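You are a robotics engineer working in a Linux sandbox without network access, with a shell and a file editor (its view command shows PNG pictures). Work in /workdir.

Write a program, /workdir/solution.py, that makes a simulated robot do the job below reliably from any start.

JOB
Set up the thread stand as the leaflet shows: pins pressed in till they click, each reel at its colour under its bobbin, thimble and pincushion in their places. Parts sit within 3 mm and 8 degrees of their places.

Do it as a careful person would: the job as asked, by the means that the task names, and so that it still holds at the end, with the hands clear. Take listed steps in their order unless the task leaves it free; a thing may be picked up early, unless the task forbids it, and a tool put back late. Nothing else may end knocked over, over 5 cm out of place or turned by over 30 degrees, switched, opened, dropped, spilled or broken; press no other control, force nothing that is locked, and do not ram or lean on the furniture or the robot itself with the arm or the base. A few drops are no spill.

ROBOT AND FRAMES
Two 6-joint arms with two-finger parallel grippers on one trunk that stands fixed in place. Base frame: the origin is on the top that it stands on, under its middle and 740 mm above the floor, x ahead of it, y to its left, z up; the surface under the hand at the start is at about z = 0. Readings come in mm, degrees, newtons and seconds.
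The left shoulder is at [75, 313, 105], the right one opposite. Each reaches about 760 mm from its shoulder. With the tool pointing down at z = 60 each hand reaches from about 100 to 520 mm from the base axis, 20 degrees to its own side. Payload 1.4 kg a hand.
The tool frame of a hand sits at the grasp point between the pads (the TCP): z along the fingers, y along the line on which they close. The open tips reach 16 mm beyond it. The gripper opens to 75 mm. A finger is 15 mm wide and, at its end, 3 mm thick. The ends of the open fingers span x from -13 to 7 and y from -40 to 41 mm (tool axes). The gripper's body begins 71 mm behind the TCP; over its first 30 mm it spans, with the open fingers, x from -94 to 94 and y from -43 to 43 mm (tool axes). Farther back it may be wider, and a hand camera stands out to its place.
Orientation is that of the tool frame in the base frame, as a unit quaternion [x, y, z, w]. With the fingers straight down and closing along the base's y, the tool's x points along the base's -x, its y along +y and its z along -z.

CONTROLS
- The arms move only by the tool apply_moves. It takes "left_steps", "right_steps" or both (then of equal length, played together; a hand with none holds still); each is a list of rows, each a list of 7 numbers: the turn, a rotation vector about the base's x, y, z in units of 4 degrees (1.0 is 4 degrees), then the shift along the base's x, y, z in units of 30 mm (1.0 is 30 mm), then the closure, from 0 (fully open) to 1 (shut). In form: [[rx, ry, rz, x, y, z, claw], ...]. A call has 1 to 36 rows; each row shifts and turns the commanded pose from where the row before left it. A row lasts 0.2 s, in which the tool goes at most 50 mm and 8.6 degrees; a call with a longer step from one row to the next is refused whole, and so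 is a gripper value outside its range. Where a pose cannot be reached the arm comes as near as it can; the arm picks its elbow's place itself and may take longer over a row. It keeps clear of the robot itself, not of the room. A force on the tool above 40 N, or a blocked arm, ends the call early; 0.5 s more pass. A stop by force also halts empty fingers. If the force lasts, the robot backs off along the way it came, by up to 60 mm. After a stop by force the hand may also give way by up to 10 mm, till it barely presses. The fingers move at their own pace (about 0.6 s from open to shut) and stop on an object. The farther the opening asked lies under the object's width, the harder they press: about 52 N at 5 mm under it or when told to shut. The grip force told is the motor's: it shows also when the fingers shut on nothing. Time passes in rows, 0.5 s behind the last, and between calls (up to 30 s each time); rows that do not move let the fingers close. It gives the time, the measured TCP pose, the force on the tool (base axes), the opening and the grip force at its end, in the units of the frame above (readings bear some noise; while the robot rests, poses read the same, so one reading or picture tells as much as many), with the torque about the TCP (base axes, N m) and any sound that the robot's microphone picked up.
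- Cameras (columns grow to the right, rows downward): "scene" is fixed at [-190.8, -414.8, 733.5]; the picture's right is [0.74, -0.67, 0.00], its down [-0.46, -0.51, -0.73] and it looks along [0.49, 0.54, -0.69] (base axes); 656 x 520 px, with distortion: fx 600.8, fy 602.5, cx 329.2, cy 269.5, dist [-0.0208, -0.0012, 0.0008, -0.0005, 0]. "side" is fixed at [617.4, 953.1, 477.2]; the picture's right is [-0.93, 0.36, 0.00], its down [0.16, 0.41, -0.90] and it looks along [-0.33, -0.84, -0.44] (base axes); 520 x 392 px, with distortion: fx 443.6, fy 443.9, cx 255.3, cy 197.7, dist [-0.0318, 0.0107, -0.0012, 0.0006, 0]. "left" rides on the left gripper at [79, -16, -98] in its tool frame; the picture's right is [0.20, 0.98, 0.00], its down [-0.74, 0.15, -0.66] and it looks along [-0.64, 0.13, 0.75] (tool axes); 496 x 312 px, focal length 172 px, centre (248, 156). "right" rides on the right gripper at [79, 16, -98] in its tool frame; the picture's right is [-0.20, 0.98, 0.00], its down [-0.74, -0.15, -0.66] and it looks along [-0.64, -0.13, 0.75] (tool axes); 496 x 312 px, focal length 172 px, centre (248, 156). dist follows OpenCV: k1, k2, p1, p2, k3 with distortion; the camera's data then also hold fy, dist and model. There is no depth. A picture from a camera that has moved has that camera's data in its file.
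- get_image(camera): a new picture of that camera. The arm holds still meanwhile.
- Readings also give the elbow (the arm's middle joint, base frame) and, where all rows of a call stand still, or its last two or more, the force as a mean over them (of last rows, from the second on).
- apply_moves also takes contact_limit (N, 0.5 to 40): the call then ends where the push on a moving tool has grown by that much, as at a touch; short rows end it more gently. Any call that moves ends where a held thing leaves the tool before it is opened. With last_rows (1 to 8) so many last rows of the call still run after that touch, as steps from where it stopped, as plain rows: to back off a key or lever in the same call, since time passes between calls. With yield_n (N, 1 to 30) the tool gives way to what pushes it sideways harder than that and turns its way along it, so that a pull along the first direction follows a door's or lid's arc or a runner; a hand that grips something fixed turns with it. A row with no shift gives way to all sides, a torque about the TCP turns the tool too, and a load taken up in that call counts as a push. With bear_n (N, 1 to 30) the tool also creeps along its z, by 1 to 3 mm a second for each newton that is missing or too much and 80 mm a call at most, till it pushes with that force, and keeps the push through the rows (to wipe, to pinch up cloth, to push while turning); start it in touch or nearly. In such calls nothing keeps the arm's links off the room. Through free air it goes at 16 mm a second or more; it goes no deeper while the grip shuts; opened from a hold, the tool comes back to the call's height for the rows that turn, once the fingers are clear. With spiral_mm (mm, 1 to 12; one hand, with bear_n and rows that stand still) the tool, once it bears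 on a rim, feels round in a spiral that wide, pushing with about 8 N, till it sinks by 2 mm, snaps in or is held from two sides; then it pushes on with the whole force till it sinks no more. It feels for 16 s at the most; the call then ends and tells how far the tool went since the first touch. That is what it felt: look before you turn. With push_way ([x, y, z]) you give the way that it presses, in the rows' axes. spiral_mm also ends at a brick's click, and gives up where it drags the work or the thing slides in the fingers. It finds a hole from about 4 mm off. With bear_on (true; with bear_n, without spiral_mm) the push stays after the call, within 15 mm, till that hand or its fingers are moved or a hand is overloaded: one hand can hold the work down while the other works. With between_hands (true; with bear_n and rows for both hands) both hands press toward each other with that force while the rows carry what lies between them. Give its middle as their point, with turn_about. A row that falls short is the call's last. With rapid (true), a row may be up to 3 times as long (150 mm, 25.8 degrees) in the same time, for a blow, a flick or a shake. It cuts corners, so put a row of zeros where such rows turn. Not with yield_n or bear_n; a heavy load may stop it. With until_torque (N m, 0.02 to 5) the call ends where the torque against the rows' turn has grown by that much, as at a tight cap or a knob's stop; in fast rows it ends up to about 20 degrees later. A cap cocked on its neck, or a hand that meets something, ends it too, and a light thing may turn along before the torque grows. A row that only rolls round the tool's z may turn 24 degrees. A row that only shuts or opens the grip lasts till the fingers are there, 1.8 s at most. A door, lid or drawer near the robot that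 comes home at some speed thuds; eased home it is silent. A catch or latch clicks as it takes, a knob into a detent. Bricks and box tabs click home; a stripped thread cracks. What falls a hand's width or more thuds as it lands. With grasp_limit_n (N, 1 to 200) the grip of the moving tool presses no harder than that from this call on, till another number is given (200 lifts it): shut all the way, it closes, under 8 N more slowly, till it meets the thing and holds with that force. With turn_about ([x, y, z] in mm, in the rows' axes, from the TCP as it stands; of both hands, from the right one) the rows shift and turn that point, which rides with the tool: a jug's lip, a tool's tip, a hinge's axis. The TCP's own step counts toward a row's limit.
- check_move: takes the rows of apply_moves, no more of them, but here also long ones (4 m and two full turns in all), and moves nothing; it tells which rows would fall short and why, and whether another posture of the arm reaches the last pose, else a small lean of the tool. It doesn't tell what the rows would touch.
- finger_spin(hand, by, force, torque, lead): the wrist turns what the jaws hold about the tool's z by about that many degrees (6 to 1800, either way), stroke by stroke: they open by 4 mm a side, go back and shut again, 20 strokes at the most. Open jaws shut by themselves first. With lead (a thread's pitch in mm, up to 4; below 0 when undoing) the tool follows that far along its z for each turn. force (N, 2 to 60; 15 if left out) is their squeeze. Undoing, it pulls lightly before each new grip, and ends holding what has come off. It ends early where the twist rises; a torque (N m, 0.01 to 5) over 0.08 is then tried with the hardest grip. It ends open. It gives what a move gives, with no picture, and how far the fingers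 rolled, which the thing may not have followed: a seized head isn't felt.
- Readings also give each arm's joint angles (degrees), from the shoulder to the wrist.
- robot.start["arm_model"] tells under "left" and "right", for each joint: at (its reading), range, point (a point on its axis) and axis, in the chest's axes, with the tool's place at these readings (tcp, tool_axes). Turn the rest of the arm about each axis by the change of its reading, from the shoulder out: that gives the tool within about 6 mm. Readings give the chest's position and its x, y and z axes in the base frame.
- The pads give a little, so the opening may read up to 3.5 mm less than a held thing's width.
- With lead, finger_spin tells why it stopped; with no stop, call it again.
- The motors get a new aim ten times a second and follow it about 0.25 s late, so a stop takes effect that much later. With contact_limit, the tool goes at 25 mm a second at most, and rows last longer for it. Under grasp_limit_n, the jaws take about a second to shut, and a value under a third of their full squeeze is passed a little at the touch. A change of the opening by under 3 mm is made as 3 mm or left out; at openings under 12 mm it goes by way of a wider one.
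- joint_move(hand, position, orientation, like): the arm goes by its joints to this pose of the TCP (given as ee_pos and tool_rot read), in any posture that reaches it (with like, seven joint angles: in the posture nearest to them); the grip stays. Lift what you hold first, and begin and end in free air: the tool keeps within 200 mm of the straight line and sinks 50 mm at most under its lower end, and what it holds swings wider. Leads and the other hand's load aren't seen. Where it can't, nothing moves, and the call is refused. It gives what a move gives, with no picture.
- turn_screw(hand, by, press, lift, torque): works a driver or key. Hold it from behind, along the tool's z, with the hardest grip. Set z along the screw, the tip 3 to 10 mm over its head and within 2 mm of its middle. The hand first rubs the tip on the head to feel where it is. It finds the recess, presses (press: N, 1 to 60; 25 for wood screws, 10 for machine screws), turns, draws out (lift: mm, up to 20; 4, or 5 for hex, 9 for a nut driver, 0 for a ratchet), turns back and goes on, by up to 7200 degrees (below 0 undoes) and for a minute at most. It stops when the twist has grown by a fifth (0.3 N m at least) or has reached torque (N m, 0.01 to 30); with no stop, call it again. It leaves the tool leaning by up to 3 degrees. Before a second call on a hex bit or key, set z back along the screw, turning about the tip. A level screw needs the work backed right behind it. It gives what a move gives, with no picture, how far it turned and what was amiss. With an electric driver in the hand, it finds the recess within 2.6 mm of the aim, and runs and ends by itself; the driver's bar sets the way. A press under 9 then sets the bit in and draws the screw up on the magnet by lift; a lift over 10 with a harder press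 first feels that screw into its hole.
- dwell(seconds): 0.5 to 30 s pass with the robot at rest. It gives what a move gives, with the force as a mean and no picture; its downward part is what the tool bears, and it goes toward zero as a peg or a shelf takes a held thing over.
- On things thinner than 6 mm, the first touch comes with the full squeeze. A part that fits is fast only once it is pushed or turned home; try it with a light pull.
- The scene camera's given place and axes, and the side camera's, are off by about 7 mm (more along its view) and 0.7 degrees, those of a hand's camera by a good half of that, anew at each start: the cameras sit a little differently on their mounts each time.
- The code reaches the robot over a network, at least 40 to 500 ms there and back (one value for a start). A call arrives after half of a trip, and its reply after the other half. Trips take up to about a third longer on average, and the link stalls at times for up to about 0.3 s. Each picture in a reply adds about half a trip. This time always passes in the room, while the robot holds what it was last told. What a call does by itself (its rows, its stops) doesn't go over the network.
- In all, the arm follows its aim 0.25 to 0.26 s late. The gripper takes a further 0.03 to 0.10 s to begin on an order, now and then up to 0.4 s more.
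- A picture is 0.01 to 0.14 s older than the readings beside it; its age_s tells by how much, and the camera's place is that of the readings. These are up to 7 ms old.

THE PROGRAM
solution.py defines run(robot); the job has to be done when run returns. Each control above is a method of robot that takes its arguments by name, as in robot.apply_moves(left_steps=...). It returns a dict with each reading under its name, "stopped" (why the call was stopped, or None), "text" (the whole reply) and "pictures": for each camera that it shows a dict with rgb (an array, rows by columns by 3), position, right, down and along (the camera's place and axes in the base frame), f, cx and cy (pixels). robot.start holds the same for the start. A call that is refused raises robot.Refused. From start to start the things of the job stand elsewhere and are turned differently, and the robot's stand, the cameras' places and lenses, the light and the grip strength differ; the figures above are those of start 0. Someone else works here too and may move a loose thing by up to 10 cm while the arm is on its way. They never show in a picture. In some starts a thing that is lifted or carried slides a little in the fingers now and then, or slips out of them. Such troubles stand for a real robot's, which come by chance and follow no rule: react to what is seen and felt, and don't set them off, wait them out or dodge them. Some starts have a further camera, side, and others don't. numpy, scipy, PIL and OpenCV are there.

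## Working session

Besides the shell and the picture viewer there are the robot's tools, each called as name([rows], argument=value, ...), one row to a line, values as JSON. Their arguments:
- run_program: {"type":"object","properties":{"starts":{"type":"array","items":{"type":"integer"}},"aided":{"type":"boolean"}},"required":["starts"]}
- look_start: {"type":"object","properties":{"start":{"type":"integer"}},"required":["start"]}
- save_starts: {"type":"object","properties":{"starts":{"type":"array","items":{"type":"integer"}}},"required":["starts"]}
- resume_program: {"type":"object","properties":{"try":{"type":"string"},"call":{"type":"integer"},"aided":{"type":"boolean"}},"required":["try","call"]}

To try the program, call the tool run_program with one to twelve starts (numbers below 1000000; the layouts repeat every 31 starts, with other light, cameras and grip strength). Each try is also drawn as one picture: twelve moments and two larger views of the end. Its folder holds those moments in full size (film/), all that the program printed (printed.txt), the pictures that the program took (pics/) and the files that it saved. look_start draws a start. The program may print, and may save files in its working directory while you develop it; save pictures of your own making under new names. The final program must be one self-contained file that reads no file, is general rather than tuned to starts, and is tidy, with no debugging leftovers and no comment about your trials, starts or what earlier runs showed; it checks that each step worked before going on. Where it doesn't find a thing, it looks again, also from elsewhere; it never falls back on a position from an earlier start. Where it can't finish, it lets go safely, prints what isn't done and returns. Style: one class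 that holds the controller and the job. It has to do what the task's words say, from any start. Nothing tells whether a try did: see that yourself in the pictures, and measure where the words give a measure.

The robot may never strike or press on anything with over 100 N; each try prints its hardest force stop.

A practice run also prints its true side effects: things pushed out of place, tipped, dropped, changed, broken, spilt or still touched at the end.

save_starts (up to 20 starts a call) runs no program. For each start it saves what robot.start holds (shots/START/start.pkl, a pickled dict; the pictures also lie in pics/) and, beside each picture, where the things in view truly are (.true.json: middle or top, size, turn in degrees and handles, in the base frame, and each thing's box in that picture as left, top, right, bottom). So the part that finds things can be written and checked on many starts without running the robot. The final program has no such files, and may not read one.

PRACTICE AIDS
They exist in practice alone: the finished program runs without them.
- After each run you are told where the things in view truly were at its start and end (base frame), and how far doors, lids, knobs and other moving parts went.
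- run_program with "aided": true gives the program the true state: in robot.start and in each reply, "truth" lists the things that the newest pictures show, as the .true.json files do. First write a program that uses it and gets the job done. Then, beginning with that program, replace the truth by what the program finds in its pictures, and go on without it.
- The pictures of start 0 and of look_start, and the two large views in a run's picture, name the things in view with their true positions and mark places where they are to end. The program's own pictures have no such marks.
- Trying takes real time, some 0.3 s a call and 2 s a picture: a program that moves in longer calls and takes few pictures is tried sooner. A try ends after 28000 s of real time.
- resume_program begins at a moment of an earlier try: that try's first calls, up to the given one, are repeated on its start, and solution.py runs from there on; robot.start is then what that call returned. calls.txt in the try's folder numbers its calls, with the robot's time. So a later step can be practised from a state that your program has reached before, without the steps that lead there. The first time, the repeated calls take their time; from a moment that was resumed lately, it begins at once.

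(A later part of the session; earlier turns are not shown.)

```bash
cd /workdir && cat src/3_vision.py
```

```text
    # ---------------------------------------------------------------- pictures

    def view_of(self, name, picture):
        """A picture with its camera's data, white-balanced on the table."""
        view = Record(name=name, focal=np.array([picture["f"], picture.get("fy", picture["f"])]),
                      centre=np.array([picture["cx"], picture["cy"]]) - 0.5,
                      lens=np.array(picture.get("dist", np.zeros(5))), maps={},
                      told=(picture["position"], np.stack([picture[k] for k in ("right", "down", "along")], 1)),
                      joints=self.arms[name].joints if name in SIDES else None)
        self.aim(view)
        image = picture["rgb"].astype(np.float32)
        tables = self.gains.setdefault(name, [])
        if len(tables) < 7:
            colours = sample(image, project(view, grid(span(40, 460, 12), span(-600, 600, 12), [0]))[None])[0]
            colours = colours[(colours.max(1) > 90) & (colours.min(1) > 0.6 * colours.max(1))]
            tables.append(np.median(colours, 0) if len(colours) > 30 else TABLE_COLOUR)
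        view.image = image * (TABLE_COLOUR / np.median(tables, 0)).astype(np.float32)
        view.size = np.array(image.shape[1::-1])
        self.mask_arms(view)
        return view

    def mask_arms(self, view):
        """Marks the pixels that the arms cover. The camera's own fingers are kept apart."""
        view.arms, view.fingers = np.zeros(view.image.shape[:2], np.uint8), {}
        corners = unit(grid([-1, 0, 1], [-1, 0, 1], [-1, 0, 1]))
        for hand, arm in self.arms.items():
            joints = self.true_joints(hand)
            place, tool = forward(hand, joints)
            parts = [project(view, place + part[::3] @ tool.T) for part in self.hand_parts(hand, arm.gap)]
            balls = self.arm_balls(hand, joints)
            if hand == view.name:
                for side in (1, -1):
                    edge = project(view, place + finger(arm.gap, side) @ tool.T)
                    view.fingers[side] = paint(np.zeros_like(view.arms), edge, margin=1)
                parts, balls = parts[2:3], balls[:5]
            for pixels in parts:
                paint(view.arms, pixels, margin=0 if hand == view.name else 5)
            for ball in balls:
                paint(view.arms, project(view, ball[:3] + corners * ball[3]), margin=3)

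    def class_map(self, view, label):
        """One where a pixel belongs to a colour class, minus one elsewhere."""
        if not view.maps:
            view.maps["hsv"] = cv2.split(cv2.cvtColor(view.image / 255, cv2.COLOR_RGB2HSV))
        if label not in view.maps:
            hue, saturation, value = view.maps["hsv"]
            blueness = (view.image[..., 2] - view.image[..., 0]) / (255 * value + 5)
            if label in HUES:
                low, high, least = HUES[label]
                inside = ((hue - low) % 360 < high - low) & (saturation > least) & (value > 0.12)
            elif label in ("white", "steel"):
                inside = (blueness > -0.105) & (saturation < 0.3) & (value > (0.5 if label == "white" else 0.2))
            elif label == "table":
                inside = (blueness < -0.09) & (saturation < 0.36) & (value > 0.3)
            elif label in ("dull", "odd"):
                inside = (np.maximum(self.class_map(view, "table"), self.class_map(view, "wood")) > 0) ^ (label == "odd")
            elif label == "dark":
                inside = (value < 0.42) & (blueness > -0.3)
            else:
                inside = value < 0.68 * cv2.blur(value, (15, 15))
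            view.maps[label] = np.where(inside, 1, -1).astype(np.float32)
        return view.maps[label]

    def clear_of(self, view, thing, foot, axis, owners, solids):
        """One where nothing is expected between the camera and a thing, zero elsewhere."""
        hidden, middle = view.arms.copy(), foot + axis * thing.height / 2
        if view.fingers:
            place, tool = view.tool
            gap, local, eye = self.arms[view.name].gap, (middle - place) @ tool, (view.place - place) @ tool
            for side, mask in view.fingers.items():
                if max(side * local[1], side * eye[1]) > gap / 2 - 1:
                    hidden |= mask
            load = self.arms[view.name].load
            if load and load is not thing:
                for _, _, pixels in self.outline(view, load, *self.pose_of(load)):
                    paint(hidden, pixels, margin=3)
        steps = span(0.02, 1.4, 0.02)
        line = view.place + steps[:, None] * (middle - view.place)
        apart = prism_distance(line[:, None], solids, flat=True)
        near = prism_distance(line[:, None], solids).min(0) < thing.height / 2 + thing.radius + 12
        ahead = steps[apart.argmin(0)] < 0.99
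        for k in np.flatnonzero(near & ahead & (solids[:, 7] > min(foot[2], middle[2]) + 2)):
            inside = apart[np.searchsorted(steps, 0.995), k] < 0
            if owners[k] is not thing and not (inside and solids[k, 7] < middle[2]):
                paint(hidden, project(view, prism_corners(solids[k])), margin=1)
        return (1 - hidden).astype(np.float32)

    @staticmethod
    def outline(view, thing, foot, axis):
        """A thing's parts from the farthest to the nearest: class, points on its rings, their pixels."""
        angles = np.arange(32) * np.pi / 16
        circle = 1.003 * np.c_[np.cos(angles), np.sin(angles)] @ across(axis)
        parts = []
        for label, rings in SHAPES[thing.kind]:
            points = np.concatenate([foot + axis * z + circle * radius for radius, z in rings])
            parts.append((thing.colour if label == "own" else label, points, project(view, points)))
        return parts

    def locate(self, view, thing, foot, axis, reach, clear):
        """Slides a thing's colour template over the picture, by up to reach pixels."""
        parts = self.outline(view, thing, foot, axis)
        pixels = np.concatenate([p for _, _, p in parts])
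        if not np.isfinite(pixels).all() or np.ptp(pixels, axis=0).max() > 250:
            return Record(foot=foot, quality=0.0, visible=0.0)
        corner = np.floor(pixels.min(0)) - 4
        size = (np.ceil(pixels.max(0)) + 5 - corner).astype(int)
        canvas = np.zeros(size[::-1] * 3, np.uint8)
        for k, (_, _, outline) in enumerate(parts):
            paint(canvas, (outline - corner) * 3 + 1, k + 1)
        body = (canvas > 0).astype(np.uint8)
        ring = cv2.dilate(body, np.ones((21, 21), np.uint8)) - cv2.dilate(body, np.ones((7, 7), np.uint8))
        labels = list(dict.fromkeys(label for label, _, _ in parts if label))
        regions = [(label, 0.7 / len(labels), np.isin(canvas, [k + 1 for k, p in enumerate(parts) if p[0] == label]))
                   for label in labels] + [({"pincushion": "red", "thimble": "odd"}.get(thing.kind, labels[0]), -0.3, ring)]
        reach = int(np.ceil(reach))
        shift = np.c_[np.eye(2), reach - corner]

        def crop(image):
            return cv2.warpAffine(image, shift, tuple(map(int, size + 2 * reach)), flags=cv2.INTER_NEAREST)

        clear, score, visible = crop(clear), 0, 0
        for label, weight, region in regions:
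            template = cv2.resize(region.astype(np.float32), tuple(map(int, size)), interpolation=cv2.INTER_AREA)
            template /= max(template.sum(), 1e-3)
            score = score + weight * cv2.matchTemplate(crop(self.class_map(view, label)) * clear, template,
                                                       cv2.TM_CCORR)
            visible = visible + abs(weight) * cv2.matchTemplate(clear, template, cv2.TM_CCORR)
        offsets = grid(*[np.arange(-reach, reach + 1)] * 2)[:, ::-1]
        quality = ((score + 0.03) / (visible + 0.06)).ravel()
        best = np.argmax(quality - 0.05 * (length(offsets) / reach) ** 2)
        middle = foot + axis * thing.height / 2
        depth = (middle - view.place) @ view.axes[:, 2]
        moved = view.place + ray(view, project(view, middle) + offsets[best]) * depth - middle
        return Record(foot=foot + moved, quality=quality[best], visible=min(visible.ravel()[best], 1.0),
                      expected=visible[reach, reach])

    def contour(self, view, thing, foot, axis, clear):
        """Points on a thing's visible edges, with the edges' normals in the picture."""
        points, normals, covers = [], [], []
        for _, rings, pixels in self.outline(view, thing, foot, axis)[::-1]:
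            if not np.isfinite(pixels).all():
                continue
            hull = cv2.convexHull(pixels.astype(np.float32), returnPoints=False)[:, 0]
            loop = np.r_[hull, hull[0]]
            sides = np.diff(pixels[loop], axis=0)
            arc = np.r_[0, np.cumsum(length(sides))]
            at = np.linspace(0, arc[-1], int(np.clip(arc[-1] / 2.5, 12, 48)), endpoint=False)
            side = np.clip(np.searchsorted(arc, at, "right") - 1, 0, len(sides) - 1)
            share = (at - arc[side]) / np.maximum(length(sides[side]), 1e-6)
            edge = rings[loop[side]] + share[:, None] * (rings[loop[side + 1]] - rings[loop[side]])
            outward, where = unit(sides[:, ::-1] * [1, -1]), project(view, edge)
            keep = np.ones(len(at), bool)
            for normal, level in covers:
                keep &= (where @ normal.T - level).max(1) > 1.0
            probes = where[:, None] + outward[side][:, None] * np.array([-1.0, 0, 1.5])[:, None]
            keep &= sample(clear, probes).min(1) > 0.5
            points.append(edge[keep])
            normals.append(outward[side][keep])
            covers.append((outward, (outward * pixels[hull]).sum(1)))
        return (np.concatenate(points), np.concatenate(normals)) if points else (np.zeros((0, 3)), np.zeros((0, 2)))

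    @staticmethod
    def trace(view, pixels, normals, reach):
        """The strongest change of colour near each pixel, along its normal: its offset and its strength."""
        steps = np.arange(-reach - 1, reach + 1.01, 0.5)
        profile = sample(view.image, pixels[:, None] + normals[:, None] * steps[:, None])
        change = length(profile[:, 2:] - profile[:, :-2])
        peaks = (change[:, 1:-1] >= change[:, :-2]) & (change[:, 1:-1] >= change[:, 2:])
        best = np.argmax(peaks * np.sqrt(change[:, 1:-1]) * np.exp(-0.5 * (steps[2:-2] / reach) ** 2), 1)
        rows = np.arange(len(pixels))
        before, peak, after = (change[rows, best + k] for k in range(3))
        offset = steps[2 + best] + np.clip(0.25 * (after - before) / np.maximum(2 * peak - before - after, 1e-3),
                                           -0.25, 0.25)
        return offset, np.clip((peak - 4) / 14, 0, 1) * peaks[rows, best]

    def fit(self, view, thing, foot, axis, clear, slack, pivot):
        """Fits a thing's edges. Each row of slack is a likely shift and turn about the pivot."""
        def posed(amounts):
            twist = amounts @ slack
            return pivot + twist[:3] + spin(twist[3:]) @ (foot - pivot), spin(twist[3:]) @ axis

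        amounts = np.zeros(len(slack))
        for reach in (2.5, 1.5, 1.5):
            points, normals = self.contour(view, thing, *posed(amounts), clear)
            if len(points) < 7:
                return None
            pixels = project(view, points)
            offset, strength = self.trace(view, pixels, normals, reach)
            nudged = points + 0.01 * (slack[:, None, :3] + np.cross(slack[:, None, 3:], points - pivot))
            slope = ((project(view, nudged) - pixels) * normals).sum(-1).T / 0.01
            step, noise = np.zeros(len(slack)), 0.3 * np.sqrt(max(len(points) / 14, 1))
            for width in (reach, 0.8, 0.5, 0.5):
                weight = strength / (1 + ((offset - slope @ step) / width) ** 2) / noise ** 2
                scatter = np.linalg.inv(slope.T * weight @ slope + np.eye(len(slack)))
                step = scatter @ (slope.T * weight @ offset - amounts)
            amounts = amounts + step
        foot, axis = posed(amounts)
        lever = slack[:, :3] + np.cross(slack[:, 3:], foot + axis * thing.height / 2 - pivot)
        return Record(foot=foot, axis=axis, scatter=lever.T @ scatter @ lever, amounts=amounts,
                      support=np.mean(strength * (np.abs(offset - slope @ step) < 0.7)))

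    def measure(self, view, thing, foot, axis, reach, room):
        """Looks for a standing thing near an expected pose; gives how well it matched and the fit, if any."""
        clear = self.clear_of(view, thing, foot, axis, *room)
        match = self.locate(view, thing, foot, axis, reach, clear)
        if match.visible < 0.4 or match.quality < 0.45:
            return match, None
        middle = match.foot + axis * thing.height / 2
        sight = middle - view.place
        slack = np.zeros((5, 6))
        slack[:2, :3], slack[2, :3] = across(unit(sight)) * length(sight) * 4 / view.focal[0], 0.06 * sight
        slack[3:, 3:] = across(axis) * DEG
        fit = self.fit(view, thing, match.foot, axis, clear, slack, middle)
        return match, fit if fit and fit.support > 0.35 and abs(fit.amounts[2]) < 4 else None

    def sighting_of(self, view, thing, fit):
        play = 2.5 if thing.done and thing.kind != "pin" else 0.0
        return self.sighting(view, thing.frame, thing.foot + thing.axis * thing.height / 2,
                             fit.foot + fit.axis * thing.height / 2, fit.scatter + np.eye(3) * play ** 2,
                             0.45 if thing.own else 0.25, thing)

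    def see(self, view, sought=None):
        """Corrects the filter by the known things in a picture and looks for those that are missing."""
        prior, sightings, tried, absent, kept = (self.state.copy(), self.spread.copy()), [], {}, {}, []
        for _ in range(3):
            room, count = self.solids(), len(sightings)
            for k, thing in enumerate(self.things):
                if not thing.frame.known or thing.hand or any(s.thing is thing for s in sightings):
                    continue
                local, slope = self.predict(view, thing.frame, thing.foot + thing.axis * thing.height / 2)
                pixel = project(view, self.middle_of(thing))
                scale = view.focal[0] / max(local[2], 1)
                if not (np.abs(pixel - view.size / 2) < view.size / 2).all() or scale * thing.radius < 1.6:
                    continue
                lateral = np.c_[np.eye(2), -local[:2] / local[2]] @ slope
                doubt = 3 * np.sqrt(np.linalg.eigvalsh(lateral @ self.spread @ lateral.T)[-1]) + 2
                if doubt > min({"hole": 14, "pin": 22}.get(thing.kind, 120), 0.6 * tried.get(k, np.inf)):
                    continue
                tried[k] = doubt
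                match, fit = self.measure(view, thing, *self.pose_of(thing), min(doubt * scale + 1, 70), room)
                absent[k] = match.visible > 0 and match.expected > 0.7 and match.quality < 0.3
                if fit:
                    sightings.append(self.sighting_of(view, thing, fit))
            if len(sightings) == count:
                break
            self.state, self.spread = prior[0].copy(), prior[1].copy()
            kept = self.correct(view, sightings)
        view.seen = [sighting.thing for sighting in kept]
        for k in tried:
            thing = self.things[k]
            if thing in view.seen:
                thing.sightings, thing.misses = thing.sightings + (view.name in SIDES), 0
            elif absent[k] or thing is sought or any(s.thing is thing for s in sightings):
                thing.misses += 1
        self.discover(view)

    def discover(self, view):
        """Looks all over a picture for loose things whose place is unknown or in doubt."""
        wanted = [t for t in self.parts if t.frame is t.own and not t.hand and t not in view.seen
                  and (t.misses or not t.frame.known or view.name in SIDES and t.sightings < 2)]
        if not wanted or not self.leaflet.known:
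            return
        owners, solids = room = self.solids(wanted)
        covered = view.arms.copy()
        for solid in solids:
            paint(covered, project(view, prism_corners(solid)), margin=2)
        for mask in view.fingers.values():
            covered |= mask
        table = self.class_map(view, "table") > 0
        for thing in wanted:
            label = thing.colour or {"pincushion": "red", "thimble": "steel"}.get(thing.kind, "brass")
            rivals = [t for t in self.parts if (t.colour or "red") == label and t.kind not in ("pin", "thimble")]
            blobs = ((self.class_map(view, label) > 0) & (covered == 0)).astype(np.uint8)
            _, _, stats, centres = cv2.connectedComponentsWithStats(blobs)
            best = None
            for stat, centre in zip(stats[1:], centres[1:]):
                foot = at_height(view, centre, thing.height * 0.6) * [1, 1, 0]
                scale = view.focal[0] / max((foot - view.place) @ view.axes[:, 2], 1)
                if not (foot[0] > -60 and min(length(foot - shoulder(h)) for h in SIDES) < 700 and scale * thing.radius > 2.5
                        and 0.1 < stat[4] / (scale ** 2 * 2 * thing.radius * thing.height) < 6):
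                    continue
                around = project(view, foot + unit(grid([-1, 0, 1], [-1, 0, 1], [0])) * (thing.radius + 22))[None]
                if sample(table.astype(np.float32), around).mean() < 0.3:
                    continue
                reach = scale * thing.radius + 2
                match, fit = self.measure(view, thing, foot, UP, reach, room)
                if not fit or match.quality < 0.6 or match.visible < 0.7:
                    continue
                others = [self.locate(view, rival, at_height(view, centre, rival.height * 0.6) * [1, 1, 0], UP, reach,
                                      1 - view.arms.astype(np.float32)) for rival in rivals if rival is not thing]
                fit.score = match.quality + fit.support
                if all(other.quality < match.quality for other in others) and (not best or fit.score > best.score):
                    best = fit
            if best:
                thing.foot, thing.axis, thing.sightings, thing.misses = np.zeros(3), UP, int(view.name in SIDES), 0
                place = at_height(view, project(view, best.foot + UP * thing.height / 2), thing.height / 2)
                self.set_frame(thing.own, [place[0], place[1], 0], [40, 40, DEG])
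                self.correct(view, [self.sighting_of(view, thing, best)])
                view.seen.append(thing)
                for _, _, pixels in self.outline(view, thing, *self.pose_of(thing)):
                    paint(covered, pixels, margin=3)

    def search(self, views, pattern, low, high, yaws):
        """The pose (x, y, yaw) at which a pattern of (class, weight, points) matches the views best."""
        cell, origin = 3.0, np.array(low) - 330.0
        cells = grid(*(np.arange(a, b + 330, cell) for a, b in zip(origin, high)))
        shape = tuple(np.round((cells[-1] - origin) / cell).astype(int) + 1)
        layers = []
        for label, weight, points in pattern:
            layer = np.zeros(shape, np.float32)
            for view in views:
                if points[0][2] not in view.levels:
                    view.levels[points[0][2]] = project(view, np.c_[cells, np.full(len(cells), points[0][2])])
                votes = self.class_map(view, label) * view.clear
                if label not in ("wood", "dark", "table"):
                    votes = cv2.dilate(np.maximum(votes, 0), np.ones((3, 3)))
                layer += sample(votes, view.levels[points[0][2]].reshape(*shape, 2))
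            layers.append((layer * weight / len(points) / len(views), np.array(points, float)[:, :2]))

        def scores(places, yaw, blurred):
            total = 0
            for layer, (_, points) in zip(blurred, layers):
                index = np.round((places[:, None] + points @ turn(2, yaw)[:2, :2].T - origin) / cell).astype(int)
                total = total + layer[index[..., 0], index[..., 1]].sum(1)
            return total

        def best_of(places, angles, blurred):
            table = np.array([scores(places, yaw, blurred) for yaw in angles])
            return sorted(((row.max(), *places[row.argmax()], yaw) for row, yaw in zip(table, angles)), reverse=True)

        rough = best_of(grid(span(low[0], high[0], 12), span(low[1], high[1], 12)), yaws,
                        [cv2.blur(layer, (5, 5)) for layer, _ in layers])
        sharp = [cv2.blur(layer, (2, 2)) for layer, _ in layers]
        score, *pose = max(best_of(grid(x + span(-12, 12, 2), y + span(-12, 12, 2)), yaw + span(-4, 4, 1) * DEG,
                                   sharp)[0] for _, x, y, yaw in rough[:10])
        return score, np.array(pose)

    def find_furniture(self, views, frames):
        """Finds the leaflet, the stand or the pins' holder by their colours and shapes."""
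        def patch(label, weight, aside, heights):
            return [(label, weight / len(heights),
                     grid([b * np.sin(LEAFLET_LEAN)], -span(*aside, 25), [round(b * np.cos(LEAFLET_LEAN))]))
                    for b in heights]

        def border(half_x, half_y, z):
            return np.r_[grid(span(-half_x, half_x, 25), [-half_y, half_y], [z]),
                         grid([-half_x, half_x], span(-half_y, half_y, 25), [z])]

        for frame in frames:
            owners, solids = self.solids()
            for view in views:
                hidden, view.levels = view.arms.copy(), {}
                for mask in view.fingers.values():
                    hidden |= mask
                for owner, solid in zip(owners, solids):
                    if owner is None or owner is self.stand and frame is not owner:
                        paint(hidden, project(view, prism_corners(solid)), margin=3)
                view.clear = (1 - hidden).astype(np.float32)
            if frame is self.stand:
                pattern = [("wood", 1, border(129, 67, 4)), ("wood", 1, border(129, 67, 24)),
                           ("wood", 1, border(129, 30, 48) + [0, 37, 0]), ("wood", -0.7, border(165, 105, 24))]
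                pattern += [(c, 0.25, [dot // 1]) for c, dot in zip(COLOURS, DOTS)]
                _, pose = self.search(views, pattern, (100, -420), (560, 420), np.arange(0, 360, 5) * DEG)
                self.set_frame(frame, pose, [10, 10, 3 * DEG])
            elif frame is self.holder:
                pins = [pin.foot for pin in self.pins if pin.frame is frame and not pin.hand]
                pattern = [("dark", 1, border(70, 40, 20)), ("dark", 1, border(70, 40, 4)),
                           ("dark", -1, border(100, 70, 20))]
                pattern += [("brass", len(pins) / 9, np.array(pins) * [1, 1, 0] + UP * z) for z in (24, 48, 72) if pins]
                _, pose = self.search(views, pattern, (60, -650), (680, 450), np.arange(0, 360, 5) * DEG)
                self.set_frame(frame, pose, [5, 5, 2.5 * DEG])
            else:
                pattern = (patch("wood", 2, (62, 188), (34, 64, 95)) + patch("wood", 1, (-65, 15), (34, 64))
                           + patch("wood", 0.4, (-175, -135), (190,)) + patch("wood", -1, (-90, 200), (10, 125))
                           + patch("table", -1, (-195, 195), (10, 125, 285)))
                _, pose = self.search(views, pattern, (280, -480), (780, 480), np.arange(-80, 81, 4) * DEG)
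                self.set_frame(frame, pose, [10, 10, 3 * DEG])

    def calibrate_camera(self, view):
        """Finds where a hand's camera sits on its mount from the tips of the open fingers."""
        arm, grey = self.arms[view.name], view.image.mean(-1)
        place, tool = view.tool
        sightings = []
        for side in (-1, 1):
            nominal = tip = np.array([7, side * (arm.gap / 2 + 1.45), 16.0])
            for half in (16, 7, 7):
                z, y = np.mgrid[half:-half - 0.01:-0.25, -half:half + 0.01:0.25]
                patch = sample(grey, project(view, place + (tip + np.stack([0 * y, y, z], -1)) @ tool.T))
                ground, black = np.percentile(patch, [70, 2])
                cover = np.clip((ground - patch) / max(ground - black, 1), 0, 1)
                _, blobs = cv2.connectedComponents((cover > 0.5).astype(np.uint8))
                own = blobs == 1 + np.argmax(np.bincount(blobs[-1], minlength=2)[1:])
                own = cv2.dilate(own.astype(np.uint8), np.ones((9, 9), np.uint8))
                width = np.clip((cover - 0.15) / 0.7, 0, 1) * own
                row = np.argmax(width.sum(1) > 4.8)
                if row == 0 or ground < 100:
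                    return
                end = np.interp(4.8, width.sum(1)[row - 1:row + 1], z[row - 1:row + 1, 0])
                tip = tip + [0, np.average(y, weights=width * (z > end - 3)), end]
            if np.std(patch[own == 0]) > 14:
                return
            seen = place + tool @ tip
            sightings.append(self.sighting(view, None, nominal, seen, np.outer(*[seen - view.place] * 2), 0.4))
        arm.tips_seen += len(self.correct(view, sightings)) == 2
```

```bash
cd /workdir && cat src/4_motion.py src/5_job.py
```

```text
    # ---------------------------------------------------------------- moves

    def rows_for(self, hand, path, push):
        """The rows that lead through true postures, allowing for the joints' errors, droop and play.

        A push (N) for each row leads the motors on so far that the tool presses straight down with it.
        """
        arm, path = self.arms[hand], np.asarray(path)
        places, axes, _ = chain(hand, path)
        levers = np.cross(axes, places[:, 6:] - places[:, :6])[..., 2] / 1000
        motors = self.motor_joints(hand, path) - np.reshape(push, (-1, 1)) * levers / STIFFNESS
        commands, reached, way = [arm.command], arm.joints.copy(), np.zeros(6)
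        for target in motors:
            moving = np.abs(target - reached) > 0.07 * DEG
            way, reached = np.where(moving, np.sign(target - reached), way), np.where(moving, target, reached)
            lead = np.where(moving, PLAY * way, np.clip(commands[-1] - target - arm.bias, -PLAY, PLAY))
            commands.append(np.clip(target + arm.bias + lead, LIMITS[0] + 0.5 * DEG, LIMITS[1] - 0.5 * DEG))
        places, tools = forward(hand, np.array(commands))
        turns, shifts = spin_of(tools[1:] @ np.swapaxes(tools[:-1], 1, 2)), np.diff(places, axis=0)
        rows = np.c_[turns / (4 * DEG), shifts / 30, np.full(len(shifts), 1 - arm.opening / FULL_GAP)]
        return rows, np.array(commands[1:]), way

    def drive(self, hand, path, touching=False, push=0.0):
        """Leads an arm through true postures, one a row."""
        arm = self.arms[hand]
        rows, commands, way = self.rows_for(hand, path, push)
        for first in range(0, len(rows), 36):
            arm.in_step = False
            self.take_readings(self.robot.apply_moves(**{f"{hand}_steps": rows[first:first + 36].tolist()}))
            require(not self.reply["stopped"], f"the {hand} arm was stopped")
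            require("out of reach" not in self.reply["text"], f"the {hand} arm fell short")
            arm.command, arm.in_step = commands[first:first + 36][-1], True
            require(not arm.load or self.has(hand, arm.load), "it left the fingers")
        if not touching:
            arm.bias = arm.bias + 0.5 * np.abs(way) * np.clip(arm.command - arm.joints - PLAY * way - arm.bias,
                                                              -1.5 * DEG, 1.5 * DEG)

    def has(self, hand, thing):
        return self.arms[hand].gap > 0.4 * GRIPS[thing.kind][0]

    def get_in_step(self, hand):
        """Tells the arm where it is as an absolute pose, so that its commanded pose is known again."""
        arm = self.arms[hand]
        if not arm.in_step:
            arm.command = arm.joints
            command = np.clip(arm.joints + arm.bias, LIMITS[0] + DEG, LIMITS[1] - DEG)
            place, tool = forward(hand, command)
            self.take_readings(self.robot.joint_move(hand=hand, position=place.tolist(),
                                                     orientation=Rotation.from_matrix(tool).as_quat().tolist()))
            arm.command, arm.in_step = command, True

    def travel(self, hand, goal):
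        """Takes an arm through free air to a posture."""
        require(np.isfinite(goal).all(), "it is out of reach")
        way = next((way for margin in (16, 16, 9, 4) for way in [self.route(hand, goal, margin)] if way is not None),
                   None)
        require(way is not None, f"the {hand} arm finds no clear way")
        path = []
        for a, b in zip(way, way[1:]):
            places = forward(hand, np.linspace(a, b, 9))[0]
            count = max(length(np.diff(places, axis=0)).sum() / 26, np.abs(b - a).sum() / (5 * DEG))
            shares = np.linspace(0, 1, int(count) + 5)[1:]
            path += list(a + (shares - 0.45 * np.sin(2 * np.pi * shares) / (2 * np.pi))[:, None] * (b - a))
        self.drive(hand, path)

    def glide(self, hand, place, tool, pace=5.0, touching=False):
        """Moves the TCP along a straight line, by pace a row."""
        start, axes = self.tool_pose(hand)
        twist = spin_of(tool @ axes.T)
        shares = np.linspace(0, 1, int(max(length(place - start) / pace, length(twist) / (2 * DEG))) + 2)[1:, None]
        path = inverse(hand, start + shares * (place - start), spin(shares * twist) @ axes)
        require(np.isfinite(path).all(), "it is out of reach")
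        self.drive(hand, path, touching)

    def trim(self, hand, point, place, tool, tolerance):
        """Brings a point of the tool to where a pose would put it, by moving as few joints as will do."""
        goal = place + tool @ point
        for attempt in range(7):
            joints = self.true_joints(hand)
            places, axes, now = chain(hand, joints)
            here = places[6] + now @ point
            weights = np.array([1, 1, 0.5, 25, 25, 6])
            miss = np.r_[goal - here, spin_of(tool @ now.T)] * weights
            if length(miss) < tolerance or attempt == 6:
                break
            slope = np.r_[np.cross(axes, here - places[:6]).T, axes.T] * weights[:, None]
            options = []
            for used in itertools.product((0, 1), repeat=6):
                step = np.linalg.lstsq(np.r_[slope * used, 8 * np.eye(6)], np.r_[miss, np.zeros(6)], rcond=None)[0]
                step[np.abs(step) < 0.08 * DEG] = 0
                jerk = ((slope * JERK * (step != 0)) ** 2).sum()
                options.append((length(miss - slope @ step) ** 2 + 0.5 * jerk, step))
            step = min(options, key=lambda option: option[0])[1]
            if not step.any():
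                break
            self.drive(hand, [joints + step] * 2)
        return length(miss)

    def set_gap(self, hand, gap):
        arm = self.arms[hand]
        arm.opening = float(np.clip(gap, 0, FULL_GAP))
        rows = [[0] * 6 + [1 - arm.opening / FULL_GAP]] * 3
        self.take_readings(self.robot.apply_moves(**{f"{hand}_steps": rows}))

    def look(self, name, sought=None):
        """Takes a picture and learns from it."""
        view = self.view_of(name, self.robot.get_image(camera=name)["pictures"][name])
        arm = self.arms.get(name)
        if arm and arm.tips_seen < 3 and arm.gap > 60 and not arm.load:
            self.calibrate_camera(view)
            self.mask_arms(view)
        if arm and arm.load:
            self.see_load(view, arm.load)
        self.see(view, sought)
        return view

    # ---------------------------------------------------------------- finding everything

    def park(self, hand):
        if np.abs(self.true_joints(hand) - PARKED[hand]).max() > 6 * DEG:
            self.travel(hand, PARKED[hand])

    def fixed_views(self):
        return [self.view_of(name, self.robot.get_image(camera=name)["pictures"][name]) for name in self.cameras]

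    def survey(self):
        """Finds the furniture with the fixed cameras, then looks around with both hands."""
        views = [self.view_of(name, self.robot.start["pictures"][name]) for name in self.cameras]
        for hand in SIDES:
            self.get_in_step(hand)
            self.look(hand)
            start = self.true_joints(hand)
            self.drive(hand, np.linspace(start, start - [0, 22 * DEG, 0, 0, 0, 0], 9)[1:])
            self.travel(hand, PARKED[hand] * [0, 1, 1, 1, 1, 1])
        views += self.fixed_views()
        for hand in SIDES:
            self.park(hand)
        views += self.fixed_views()
        self.find_furniture(views, [self.stand, self.leaflet])
        for view in views[::-1]:
            self.see(view)
        for view in views:
            self.aim(view)
        self.find_furniture(views, [self.holder])
        self.look_around()

    def look_around(self, sought=None):
        """Looks over the table with both hands and the fixed cameras, or until a sought thing is seen."""
        for hand in SIDES:
            self.park(hand)
        for name in self.cameras:
            if sought in self.look(name).seen:
                return
        for hand, side in SIDES.items():
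            self.arms[hand].opening = FULL_GAP
            for bearing, out, yaw, tilt in LOOKOUTS:
                if sought in self.look_from(hand, bearing * side * DEG, out, yaw * side * DEG, tilt * DEG):
                    return
            self.park(hand)
        for name in self.cameras:
            self.look(name)

    def look_from(self, hand, bearing, out, yaw, tilt):
        """Looks from high over the table, if the hand can get there, and gives the things seen."""
        for height in (185, 170, 155):
            place = shoulder(hand) + [out * np.cos(bearing), out * np.sin(bearing), height]
            joints = inverse(hand, place, attitude(bearing + yaw, tilt))
            if self.leeway(hand, joints) > 2 * DEG:
                if self.clearance(hand, joints[None], FULL_GAP, self.solids()[1]) > 25:
                    if not self.attempt(self.travel, hand, joints):
                        return self.look(hand).seen
                break
        return []

    # ---------------------------------------------------------------- taking

    def see_load(self, view, thing):
        """Measures how the held thing sits in the fingers, also after it has slid in them."""
        place, tool = view.tool
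        into_room, room = np.kron(np.eye(2), tool.T), self.solids()
        foot, axis, slack = place + tool @ thing.grip.foot, tool @ thing.grip.axis, thing.grip.slack
        clear = self.clear_of(view, thing, foot, axis, *room)
        best = self.fit(view, thing, foot, axis, clear, np.diag(slack) @ into_room, place)
        support = best.support if best else 0
        if support < 0.8 * thing.grip.support:
            slack, needed = np.array([3, 0.6, 3, DEG, 5 * DEG, DEG]), max(support + 0.1, 0.4)
            for x, z, angle in grid([-4, 0, 4], span(-4, 12, 4), span(-24, 24, 12) * DEG):
                twist = tool @ turn(1, angle)
                fit = self.fit(view, thing, place + tool @ [x, 0, z] + twist @ thing.grip.foot, twist @ thing.grip.axis,
                               clear, np.diag(slack) @ into_room, place)
                if fit and fit.support - 0.004 * np.hypot(x, z) - 0.1 * abs(angle) > needed:
                    best, needed = fit, fit.support - 0.004 * np.hypot(x, z) - 0.1 * abs(angle)
            if best and best.support > support:
                thing.grip = Record(foot=(best.foot - place) @ tool, axis=best.axis @ tool, slack=GRIP_SLACK * 2,
                                    support=best.support)
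                self.note("slid", thing.foot, thing.axis, thing.grip.foot, thing.grip.axis, support, best.support)
        self.note("load", best and (best.amounts, best.support))
        if best and best.support > 0.3:
            thing.foot, thing.axis = (best.foot - place) @ tool, best.axis @ tool

    @staticmethod
    def lift(thing):
        """How far over its grip the hand stays while it travels."""
        return max(thing.height - GRIPS[thing.kind][1] + 12, 52 - GRIPS[thing.kind][1])

    def plan(self, thing, foot, target, rise):
        """The hand, tool axes and hold with which to take a thing so that it can be set down at a target."""
        holds, options = self.holds(thing), []
        gap = GRIPS[thing.kind][0] + 16
        for hand in SIDES:
            take, tools = self.stances(hand, thing, holds, foot, self.lift(thing), gap)
            if np.isfinite(take).any():
                give = self.stances(hand, thing, holds, target, rise, gap - 4, self.beneath(thing, target))[0]
                cost = take + (give.min(1) + ((TILTS - 10 * DEG) / (25 * DEG)) ** 2)[:, None]
                i, j = np.unravel_index(cost.argmin(), cost.shape)
                options.append(Record(cost=cost[i, j], hand=hand, tool=tools[i, j], hold=holds[1][i], gap=gap))
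        return min(options, key=lambda option: option.cost, default=Record(cost=np.inf))

    def beneath(self, thing, target):
        """The seated parts that a thing goes onto."""
        return [part for part in self.parts if part.done and length((self.pose_of(part)[0] - target)[:2]) < 10]

    def take(self, thing, plan):
        """Picks a thing up. Returns without it if it stands elsewhere than was planned for."""
        hand, tool, arm, planned = plan.hand, plan.tool, self.arms[plan.hand], self.pose_of(thing)[0]

        def above(rise):
            return self.pose_of(thing)[0] - tool @ plan.hold + rise * UP

        self.park(next(name for name in SIDES if name != hand))
        thing.tried.append((hand, tool, planned))
        arm.opening = plan.gap
        self.travel(hand, inverse(hand, above(self.lift(thing)), tool))
        seen = thing in self.look(hand, thing).seen
        if seen and length(self.pose_of(thing)[0] - planned) > 6:
            thing.tried.pop()
            return
        require(seen or not thing.misses > 1, "it is not where it was seen")
        near = thing.height - GRIPS[thing.kind][1] + 6
        for rise in (near, 0, 0, 0):
            self.glide(hand, above(rise), tool)
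            self.trim(hand, plan.hold, above(rise), tool, 1.2)
            seen |= thing in self.look(hand, thing).seen
            off = above(rise) - self.tool_pose(hand)[0]
            self.note("take", rise, thing.misses, off)
            require(seen and thing.misses < 3, "it is not where it was seen")
            require(length(off) < 6, "it has been moved")
            if rise == 0 and length(off) < 1.6:
                break
        self.set_gap(hand, 0)
        self.note("shut", arm.gap)
        require(abs(arm.gap + 1 - GRIPS[thing.kind][0]) < 2.5, "the fingers missed it")
        (foot, axis), (place, tool) = self.pose_of(thing), self.tool_pose(hand)
        thing.hand, thing.done, arm.load = hand, False, thing
        thing.foot, thing.axis = (foot - place) @ tool * [1, 0, 1], unit(axis @ tool * [1, 0, 1])
        thing.grip = Record(foot=thing.foot, axis=thing.axis, slack=GRIP_SLACK, support=0.6)
        self.glide(hand, place + self.lift(thing) * UP, tool, 4)
        self.look(hand)
        thing.tried.pop()

    # ---------------------------------------------------------------- placing

    def upright(self, thing, tool):
        """The tool axes nearest to the given ones with which the held thing is upright."""
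        lean = np.cross(tool @ thing.axis, UP)
        return spin(unit(lean) * np.arctan2(length(lean), (tool @ thing.axis)[2])) @ tool

    def offset(self, thing, seat):
        """Where a thing's foot is, counted from its seat."""
        return self.pose_of(thing)[0] - self.in_frame(seat.frame, seat.point)

    def carry(self, thing, seat):
        """Takes the held thing to over its seat, and gives the tool's axes there."""
        hand, target, rise = thing.hand, self.in_frame(seat.frame, seat.point), seat.entry + 14
        holds = self.upright(thing, self.tool_pose(hand)[1])[None], thing.foot[None]
        cost, tools = self.stances(hand, thing, holds, target, rise, self.arms[hand].gap + 12,
                                   self.beneath(thing, target))
        require(np.isfinite(cost).any(), "the hand has no room at its place")
        tool = tools[0, cost.argmin()]
        thing.tried.append((hand, tool, target))
        self.note("carry", cost.min(), tool[:, 0], tool[:, 2])
        self.travel(hand, inverse(hand, target + rise * UP - tool @ thing.foot, tool))
        self.look(hand)
        return tool

    def move_foot(self, thing, seat, offset, tool, touching=False):
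        """Brings the held thing, upright, to an offset from its seat."""
        tool = self.upright(thing, tool)
        place = self.in_frame(seat.frame, seat.point) + offset - tool @ thing.foot
        self.glide(thing.hand, place, tool, 2.5 if length(offset - self.offset(thing, seat)) < 20 else 5, touching)
        if not touching:
            self.trim(thing.hand, thing.foot, place, tool, 0.35 * seat.play + 0.15)
        return self.offset(thing, seat)

    def press(self, hand, force):
        self.drive(hand, [self.true_joints(hand)] * 6, True, force * np.array([0.25, 0.5, 0.75, 1, 1, 1]))

    def enter(self, thing, seat, tool):
        """Dabs for the seat's opening, each time where it is likeliest to be. Gives where the thing went in."""
        hand, spots = thing.hand, grid(span(-6, 6, 0.4), span(-6, 6, 0.4), [0])
        chance = np.exp(-0.5 * (length(spots) / 1.0) ** 2) + 0.03 * np.exp(-0.5 * (length(spots) / 3) ** 2)

        def finds(places):
            return 0.92 / (1 + (length(places[..., None, :] - spots) / seat.play) ** 6)

        for _ in range(14):
            aim = spots[np.argmax(finds(spots) @ chance)]
            for _ in range(4):
                self.move_foot(thing, seat, aim + (seat.entry + 3.5) * UP, tool)
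                view = self.look(hand)
                off = self.offset(thing, seat)
                self.note("hover", aim, off, self.pose_of(thing)[1] / DEG, [t.name for t in view.seen if t.frame is seat.frame].__len__())
                if length((off - aim)[:2]) < 0.45 * seat.play + 0.2:
                    break
            reached = self.move_foot(thing, seat, aim + (seat.entry - 6.5) * UP, tool, True)
            if thing.kind == "pin" and reached[2] > seat.entry - 3:
                self.press(hand, 6)
                reached = self.offset(thing, seat)
            self.note("dab", reached, self.reply[f"{hand}_ft_force"])
            if reached[2] < seat.entry - 3:
                return reached * [1, 1, 0]
            chance *= 1 - finds(reached * [1, 1, 0])
            self.move_foot(thing, seat, reached * [1, 1, 0] + (seat.entry + 4) * UP, tool, True)
        require(False, "it does not go in")

    def put(self, thing, seat):
        """Seats the held thing and lets go of it."""
        hand, tool = thing.hand, self.carry(thing, seat)
        self.heard = ""
        aim = self.enter(thing, seat, tool) if seat.entry else np.zeros(3)
        reached = self.move_foot(thing, seat, aim - 0.5 * UP, tool, True)
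        self.note("down", reached, self.reply[f"{hand}_ft_force"], self.heard)
        if thing.kind == "pin":
            for force in (10, 16, 24, 32):
                if "snap" not in self.heard:
                    self.press(hand, force)
                    self.note("press", force, self.offset(thing, seat), self.reply[f"{hand}_ft_force"], self.heard)
            self.drive(hand, [self.true_joints(hand)] * 4, True, force * np.array([0.3, 0.1, 0, 0]) * (force > 10))
            require("snap" in self.heard, "it does not click")
        else:
            require(reached[2] < max(3.5, seat.entry - 12), "it does not go down")
        self.note("seated", self.offset(thing, seat), self.tool_pose(hand)[1][:, 0], self.state[self.stand.slot][2] / DEG)
        self.let_go(thing, seat)

    def let_go(self, thing, seat):
        hand, arm = thing.hand, self.arms[thing.hand]
        thing.hand, arm.load = None, None
        thing.frame, thing.foot, thing.axis, thing.misses = seat.frame, seat.point, UP, 0
        thing.done = seat.frame is self.stand
        self.set_gap(hand, arm.gap + 13)
        place, tool = self.tool_pose(hand)
        self.glide(hand, place + max(seat.entry + 14, self.lift(thing)) * UP, tool, 6)
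        self.note("placed", thing.name, thing in self.look(hand).seen, thing.misses)
```

```bash
cd /workdir && cat src/6_work.py src/dev.py mk.py lib/dev.py lib/ed.py
```

```text
    # ---------------------------------------------------------------- the job

    def seat_at(self, kind, surface):
        rise, entry, play = FITS[kind]
        return Record(frame=self.stand, point=surface + rise * UP, entry=entry, play=play)

    def attempt(self, step, *arguments):
        """Runs a step. If it breaks off, brings the hands into a safe state and gives the trouble."""
        try:
            return step(*arguments)
        except (RuntimeError, self.robot.Refused) as trouble:
            self.note("TROUBLE", str(trouble)[:200], self.reply["stopped"], self.heard)
            for hand in SIDES:
                try:
                    self.recover(hand)
                except (RuntimeError, self.robot.Refused) as more:
                    self.note("MORE", str(more)[:200])
            return str(trouble)

    def recover(self, hand):
        """Takes stock of what a hand holds and raises it clear."""
        arm = self.arms[hand]
        self.get_in_step(hand)
        if arm.load and not self.has(hand, arm.load):
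            arm.load.hand, arm.load.frame, arm.load.own.known, arm.load = None, arm.load.own, False, None
        if not arm.load and arm.opening == 0:
            self.set_gap(hand, arm.gap + 16)
        place, tool = self.tool_pose(hand)
        clear = self.clearance(hand, self.true_joints(hand)[None], arm.gap, self.solids()[1], None, arm.load)
        if clear < 10 or place[2] < 60:
            self.glide(hand, place + 40 * UP, tool, touching=True)

    def fetch(self, choices, seat):
        """Picks up whichever of some things is handiest, by a hold that suits the seat."""
        choices = [thing for thing in choices if thing.frame.known and thing.misses < 2] or choices[:1]
        if not choices[0].frame.known or choices[0].misses > 1:
            self.look_around(choices[0])
            require(choices[0].frame.known, "it is not to be seen")
        plans = []
        for thing in choices:
            plans.append(self.plan(thing, self.pose_of(thing)[0], self.in_frame(seat.frame, seat.point), seat.entry + 14))
            if plans[-1].cost < 1:
                break
        plan, thing = min(zip(plans, choices), key=lambda pair: pair[0].cost)
        require(np.isfinite(plan.cost), "no hand can take it to its place")
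        self.note("plan", thing.name, plan.cost, plan.hand, plan.tool[:, 2], self.pose_of(thing)[0])
        self.take(thing, plan)

    def install(self, choices, seat):
        """Brings one of some things to a seat."""
        if not any(thing.hand for thing in choices):
            self.fetch(choices, seat)
        for thing in choices:
            if thing.hand:
                self.put(thing, seat)

    def work(self):
        self.survey()
        steps = [(self.pins, self.seat_at("pin", hole)) for hole in HOLES]
        steps += [([thing], self.seat_at(thing.kind, hole))
                  for things in (self.reels, self.bobbins) for thing, hole in zip(things, HOLES)]
        steps += [([self.cushion], self.seat_at("pincushion", RECESS)), ([self.thimble], self.seat_at("thimble", PEG))]
        for things, seat in steps:
            choices, trouble = [thing for thing in things if not thing.done], None
            for _ in range(4):
                trouble = self.attempt(self.install, choices, seat)
                if any(thing.done for thing in choices):
                    break
            else:
                print(f"Not done: {choices[0].name}: {trouble}")
                if any(thing.hand for thing in choices):
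                    return
        for hand in SIDES:
            self.park(hand)

    def note(self, *words):
        pass


def run(robot):
    ThreadStandJob(robot).work()


import pickle, time, traceback, os
np.set_printoptions(precision=2, suppress=True, linewidth=200)
class Spy:
    def __init__(s, robot): s.r, s.n, s.start, s.Refused, s.truth, s.log = robot, 0, robot.start, robot.Refused, None, []
    def __getattr__(s, name):
        def call(**k):
            s.n += 1
            t = time.time(); r = getattr(s.r, name)(**k); r['real'] = time.time() - t
            if name == 'get_image' and r.get('truth'): s.truth = r['truth']
            s.log.append((s.n, name, k, {a: b for a, b in r.items() if a != 'pictures'}))
            return r
        return call
class Dev(ThreadStandJob):
    def __init__(s, robot):
        s.out = open('notes.txt', 'w'); s.snaps = open('snaps.pkl', 'wb'); s.t0 = time.time()
        super().__init__(Spy(robot))
    def note(s, *w):
        f = lambda a: '%.2f' % a if isinstance(a, float) else '(' + ' '.join(map(f, a)) + ')' if isinstance(a, tuple) else str(a)
        print('#%d' % s.robot.n, *map(f, w), file=s.out, flush=True)
    def dump(s): return {k: v for k, v in s.__dict__.items() if k not in ('robot', 'out', 'snaps', 'reply')}
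    def view_of(s, name, picture):
        pickle.dump((s.robot.n, name, {k: v for k, v in picture.items() if k != 'rgb'}, s.dump(), s.robot.truth), s.snaps)
        return super().view_of(name, picture)
    def restore(s, path, call):
        with open(path, 'rb') as f:
            while True:
                n, _, _, d, _ = pickle.load(f)
                if n == call: break
        s.__dict__.update(d); s.robot.n = n; s.t0 = time.time()
    def go(s):
        try: s.main()
        except Exception: print(traceback.format_exc()[-900:])
        s.note('real', time.time() - s.t0, 'cpu', time.process_time(), 'MB', __import__('resource').getrusage(0).ru_maxrss // 1000)
        pickle.dump((s.robot.log, s.dump()), open('log.pkl', 'wb')); s.snaps.close()
    def main(s): s.work()
def run(robot): Dev(robot).go()
import sys,glob
s=''.join(open(f).read() for f in sorted(glob.glob('/workdir/src/[0-9]*.py')))
for a in sys.argv[1:]: s+=open(a).read()
compile(s,'s','exec');open('/workdir/solution.py','w').write(s)
import sys,glob,pickle,json,time,os
sys.path[:0]=['/workdir/lib','/workdir/tmp']
def source(): return ''.join(open(f).read() for f in sorted(glob.glob('/workdir/src/[0-9]*.py')))
open('/workdir/tmp/sol.py','w').write(source())
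from sol import *
from cam import show
from tr import truth
np.set_printoptions(precision=2,suppress=True,linewidth=170)
def poly(im,px,s,col,o=(0,0)):
    px=px[np.isfinite(px[:,0])]
    if len(px)>2: cv2.polylines(im,[np.round(cv2.convexHull(((px-o+.5)*s-.5).astype(np.float32))*16).astype(np.int32)],True,col,1,cv2.LINE_AA,4)
def draw(J,v,s=1,box=None,solids=True):
    im=np.clip(v.image,0,255).astype(np.uint8);m=v.arms.copy()
    for f in v.fingers.values(): m|=f
    o=np.array(box[:2] if box else (0,0))
    if box: im=im[box[1]:box[3],box[0]:box[2]];m=m[box[1]:box[3],box[0]:box[2]]
    im=cv2.resize(im,None,fx=s,fy=s,interpolation=cv2.INTER_CUBIC);m=cv2.resize(m,im.shape[1::-1],interpolation=cv2.INTER_NEAREST)
    cv2.drawContours(im,cv2.findContours(m,cv2.RETR_LIST,cv2.CHAIN_APPROX_NONE)[0],-1,(255,128,0),1)
    if solids:
      for ow,so in zip(*J.solids(J.parts)): poly(im,project(v,prism_corners(so)),s,(0,200,255),o)
    for t in J.things:
        if t.frame.known or t.hand:
            seen=any(t is u for u in getattr(v,'seen',[]))
            for _,_,px in J.outline(v,t,*J.pose_of(t)): poly(im,px,s,(0,255,0) if seen else (255,0,255) if t.hand else (255,0,0),o)
    return im
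def tname(t): return {'reel':f'{t.colour} cotton reel','bobbin':f'{t.colour} wound bobbin','pincushion':'red pincushion','thimble':'steel thimble'}.get(t.kind)
def rundir(n): return sorted(glob.glob(f'/workdir/runs/{n}*'))[-1] if isinstance(n,str) else sorted(glob.glob(f'/workdir/runs/{n:03d}_*'))[-1]
def snaps(run,calls=None,names=None):
    d=rundir(run)
    files=sorted([f for f in glob.glob(d+'/pics/*.png') if not os.path.basename(f).startswith('000_')],key=lambda f:int(os.path.basename(f).split('_')[0]))
    gi=[int(l.split()[0]) for l in open(d+'/calls.txt') if 'get_image' in l];fmap=dict(zip(gi[::-1],files[::-1]))
    with open(d+'/snaps.pkl','rb') as f:
        while True:
            try: n,name,pic,st,tr=pickle.load(f)
            except Exception: return
            if calls is not None and n not in calls or names and name not in names: continue
            fn=fmap.get(n,'') if n else f'{d}/pics/000_{name}.png'
            if not os.path.exists(fn): continue
            pic['rgb']=cv2.imread(fn)[...,::-1].copy()
            J=ThreadStandJob.__new__(ThreadStandJob);J.__dict__=st;J.n=n;J.truth=tr
            J.robot=Record(get_image=lambda camera,p=pic:{'pictures':{camera:p}},n=n)
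            yield J,name,pic
def logof(run): return pickle.load(open(rundir(run)+'/log.pkl','rb'))
def sub(f,a,b):
    f='/workdir/src/'+[n for n in sorted(__import__('os').listdir('/workdir/src')) if n.startswith(str(f))][0]
    s=open(f).read();assert s.count(a)==1,(f,s.count(a),a);open(f,'w').write(s.replace(a,b))
def between(f,a,b,new):
    f='/workdir/src/'+[n for n in sorted(__import__('os').listdir('/workdir/src')) if n.startswith(str(f))][0]
    s=open(f).read();i=s.index(a);j=s.index(b,i+len(a)) if b else len(s);open(f,'w').write(s[:i]+new+s[j:])
```

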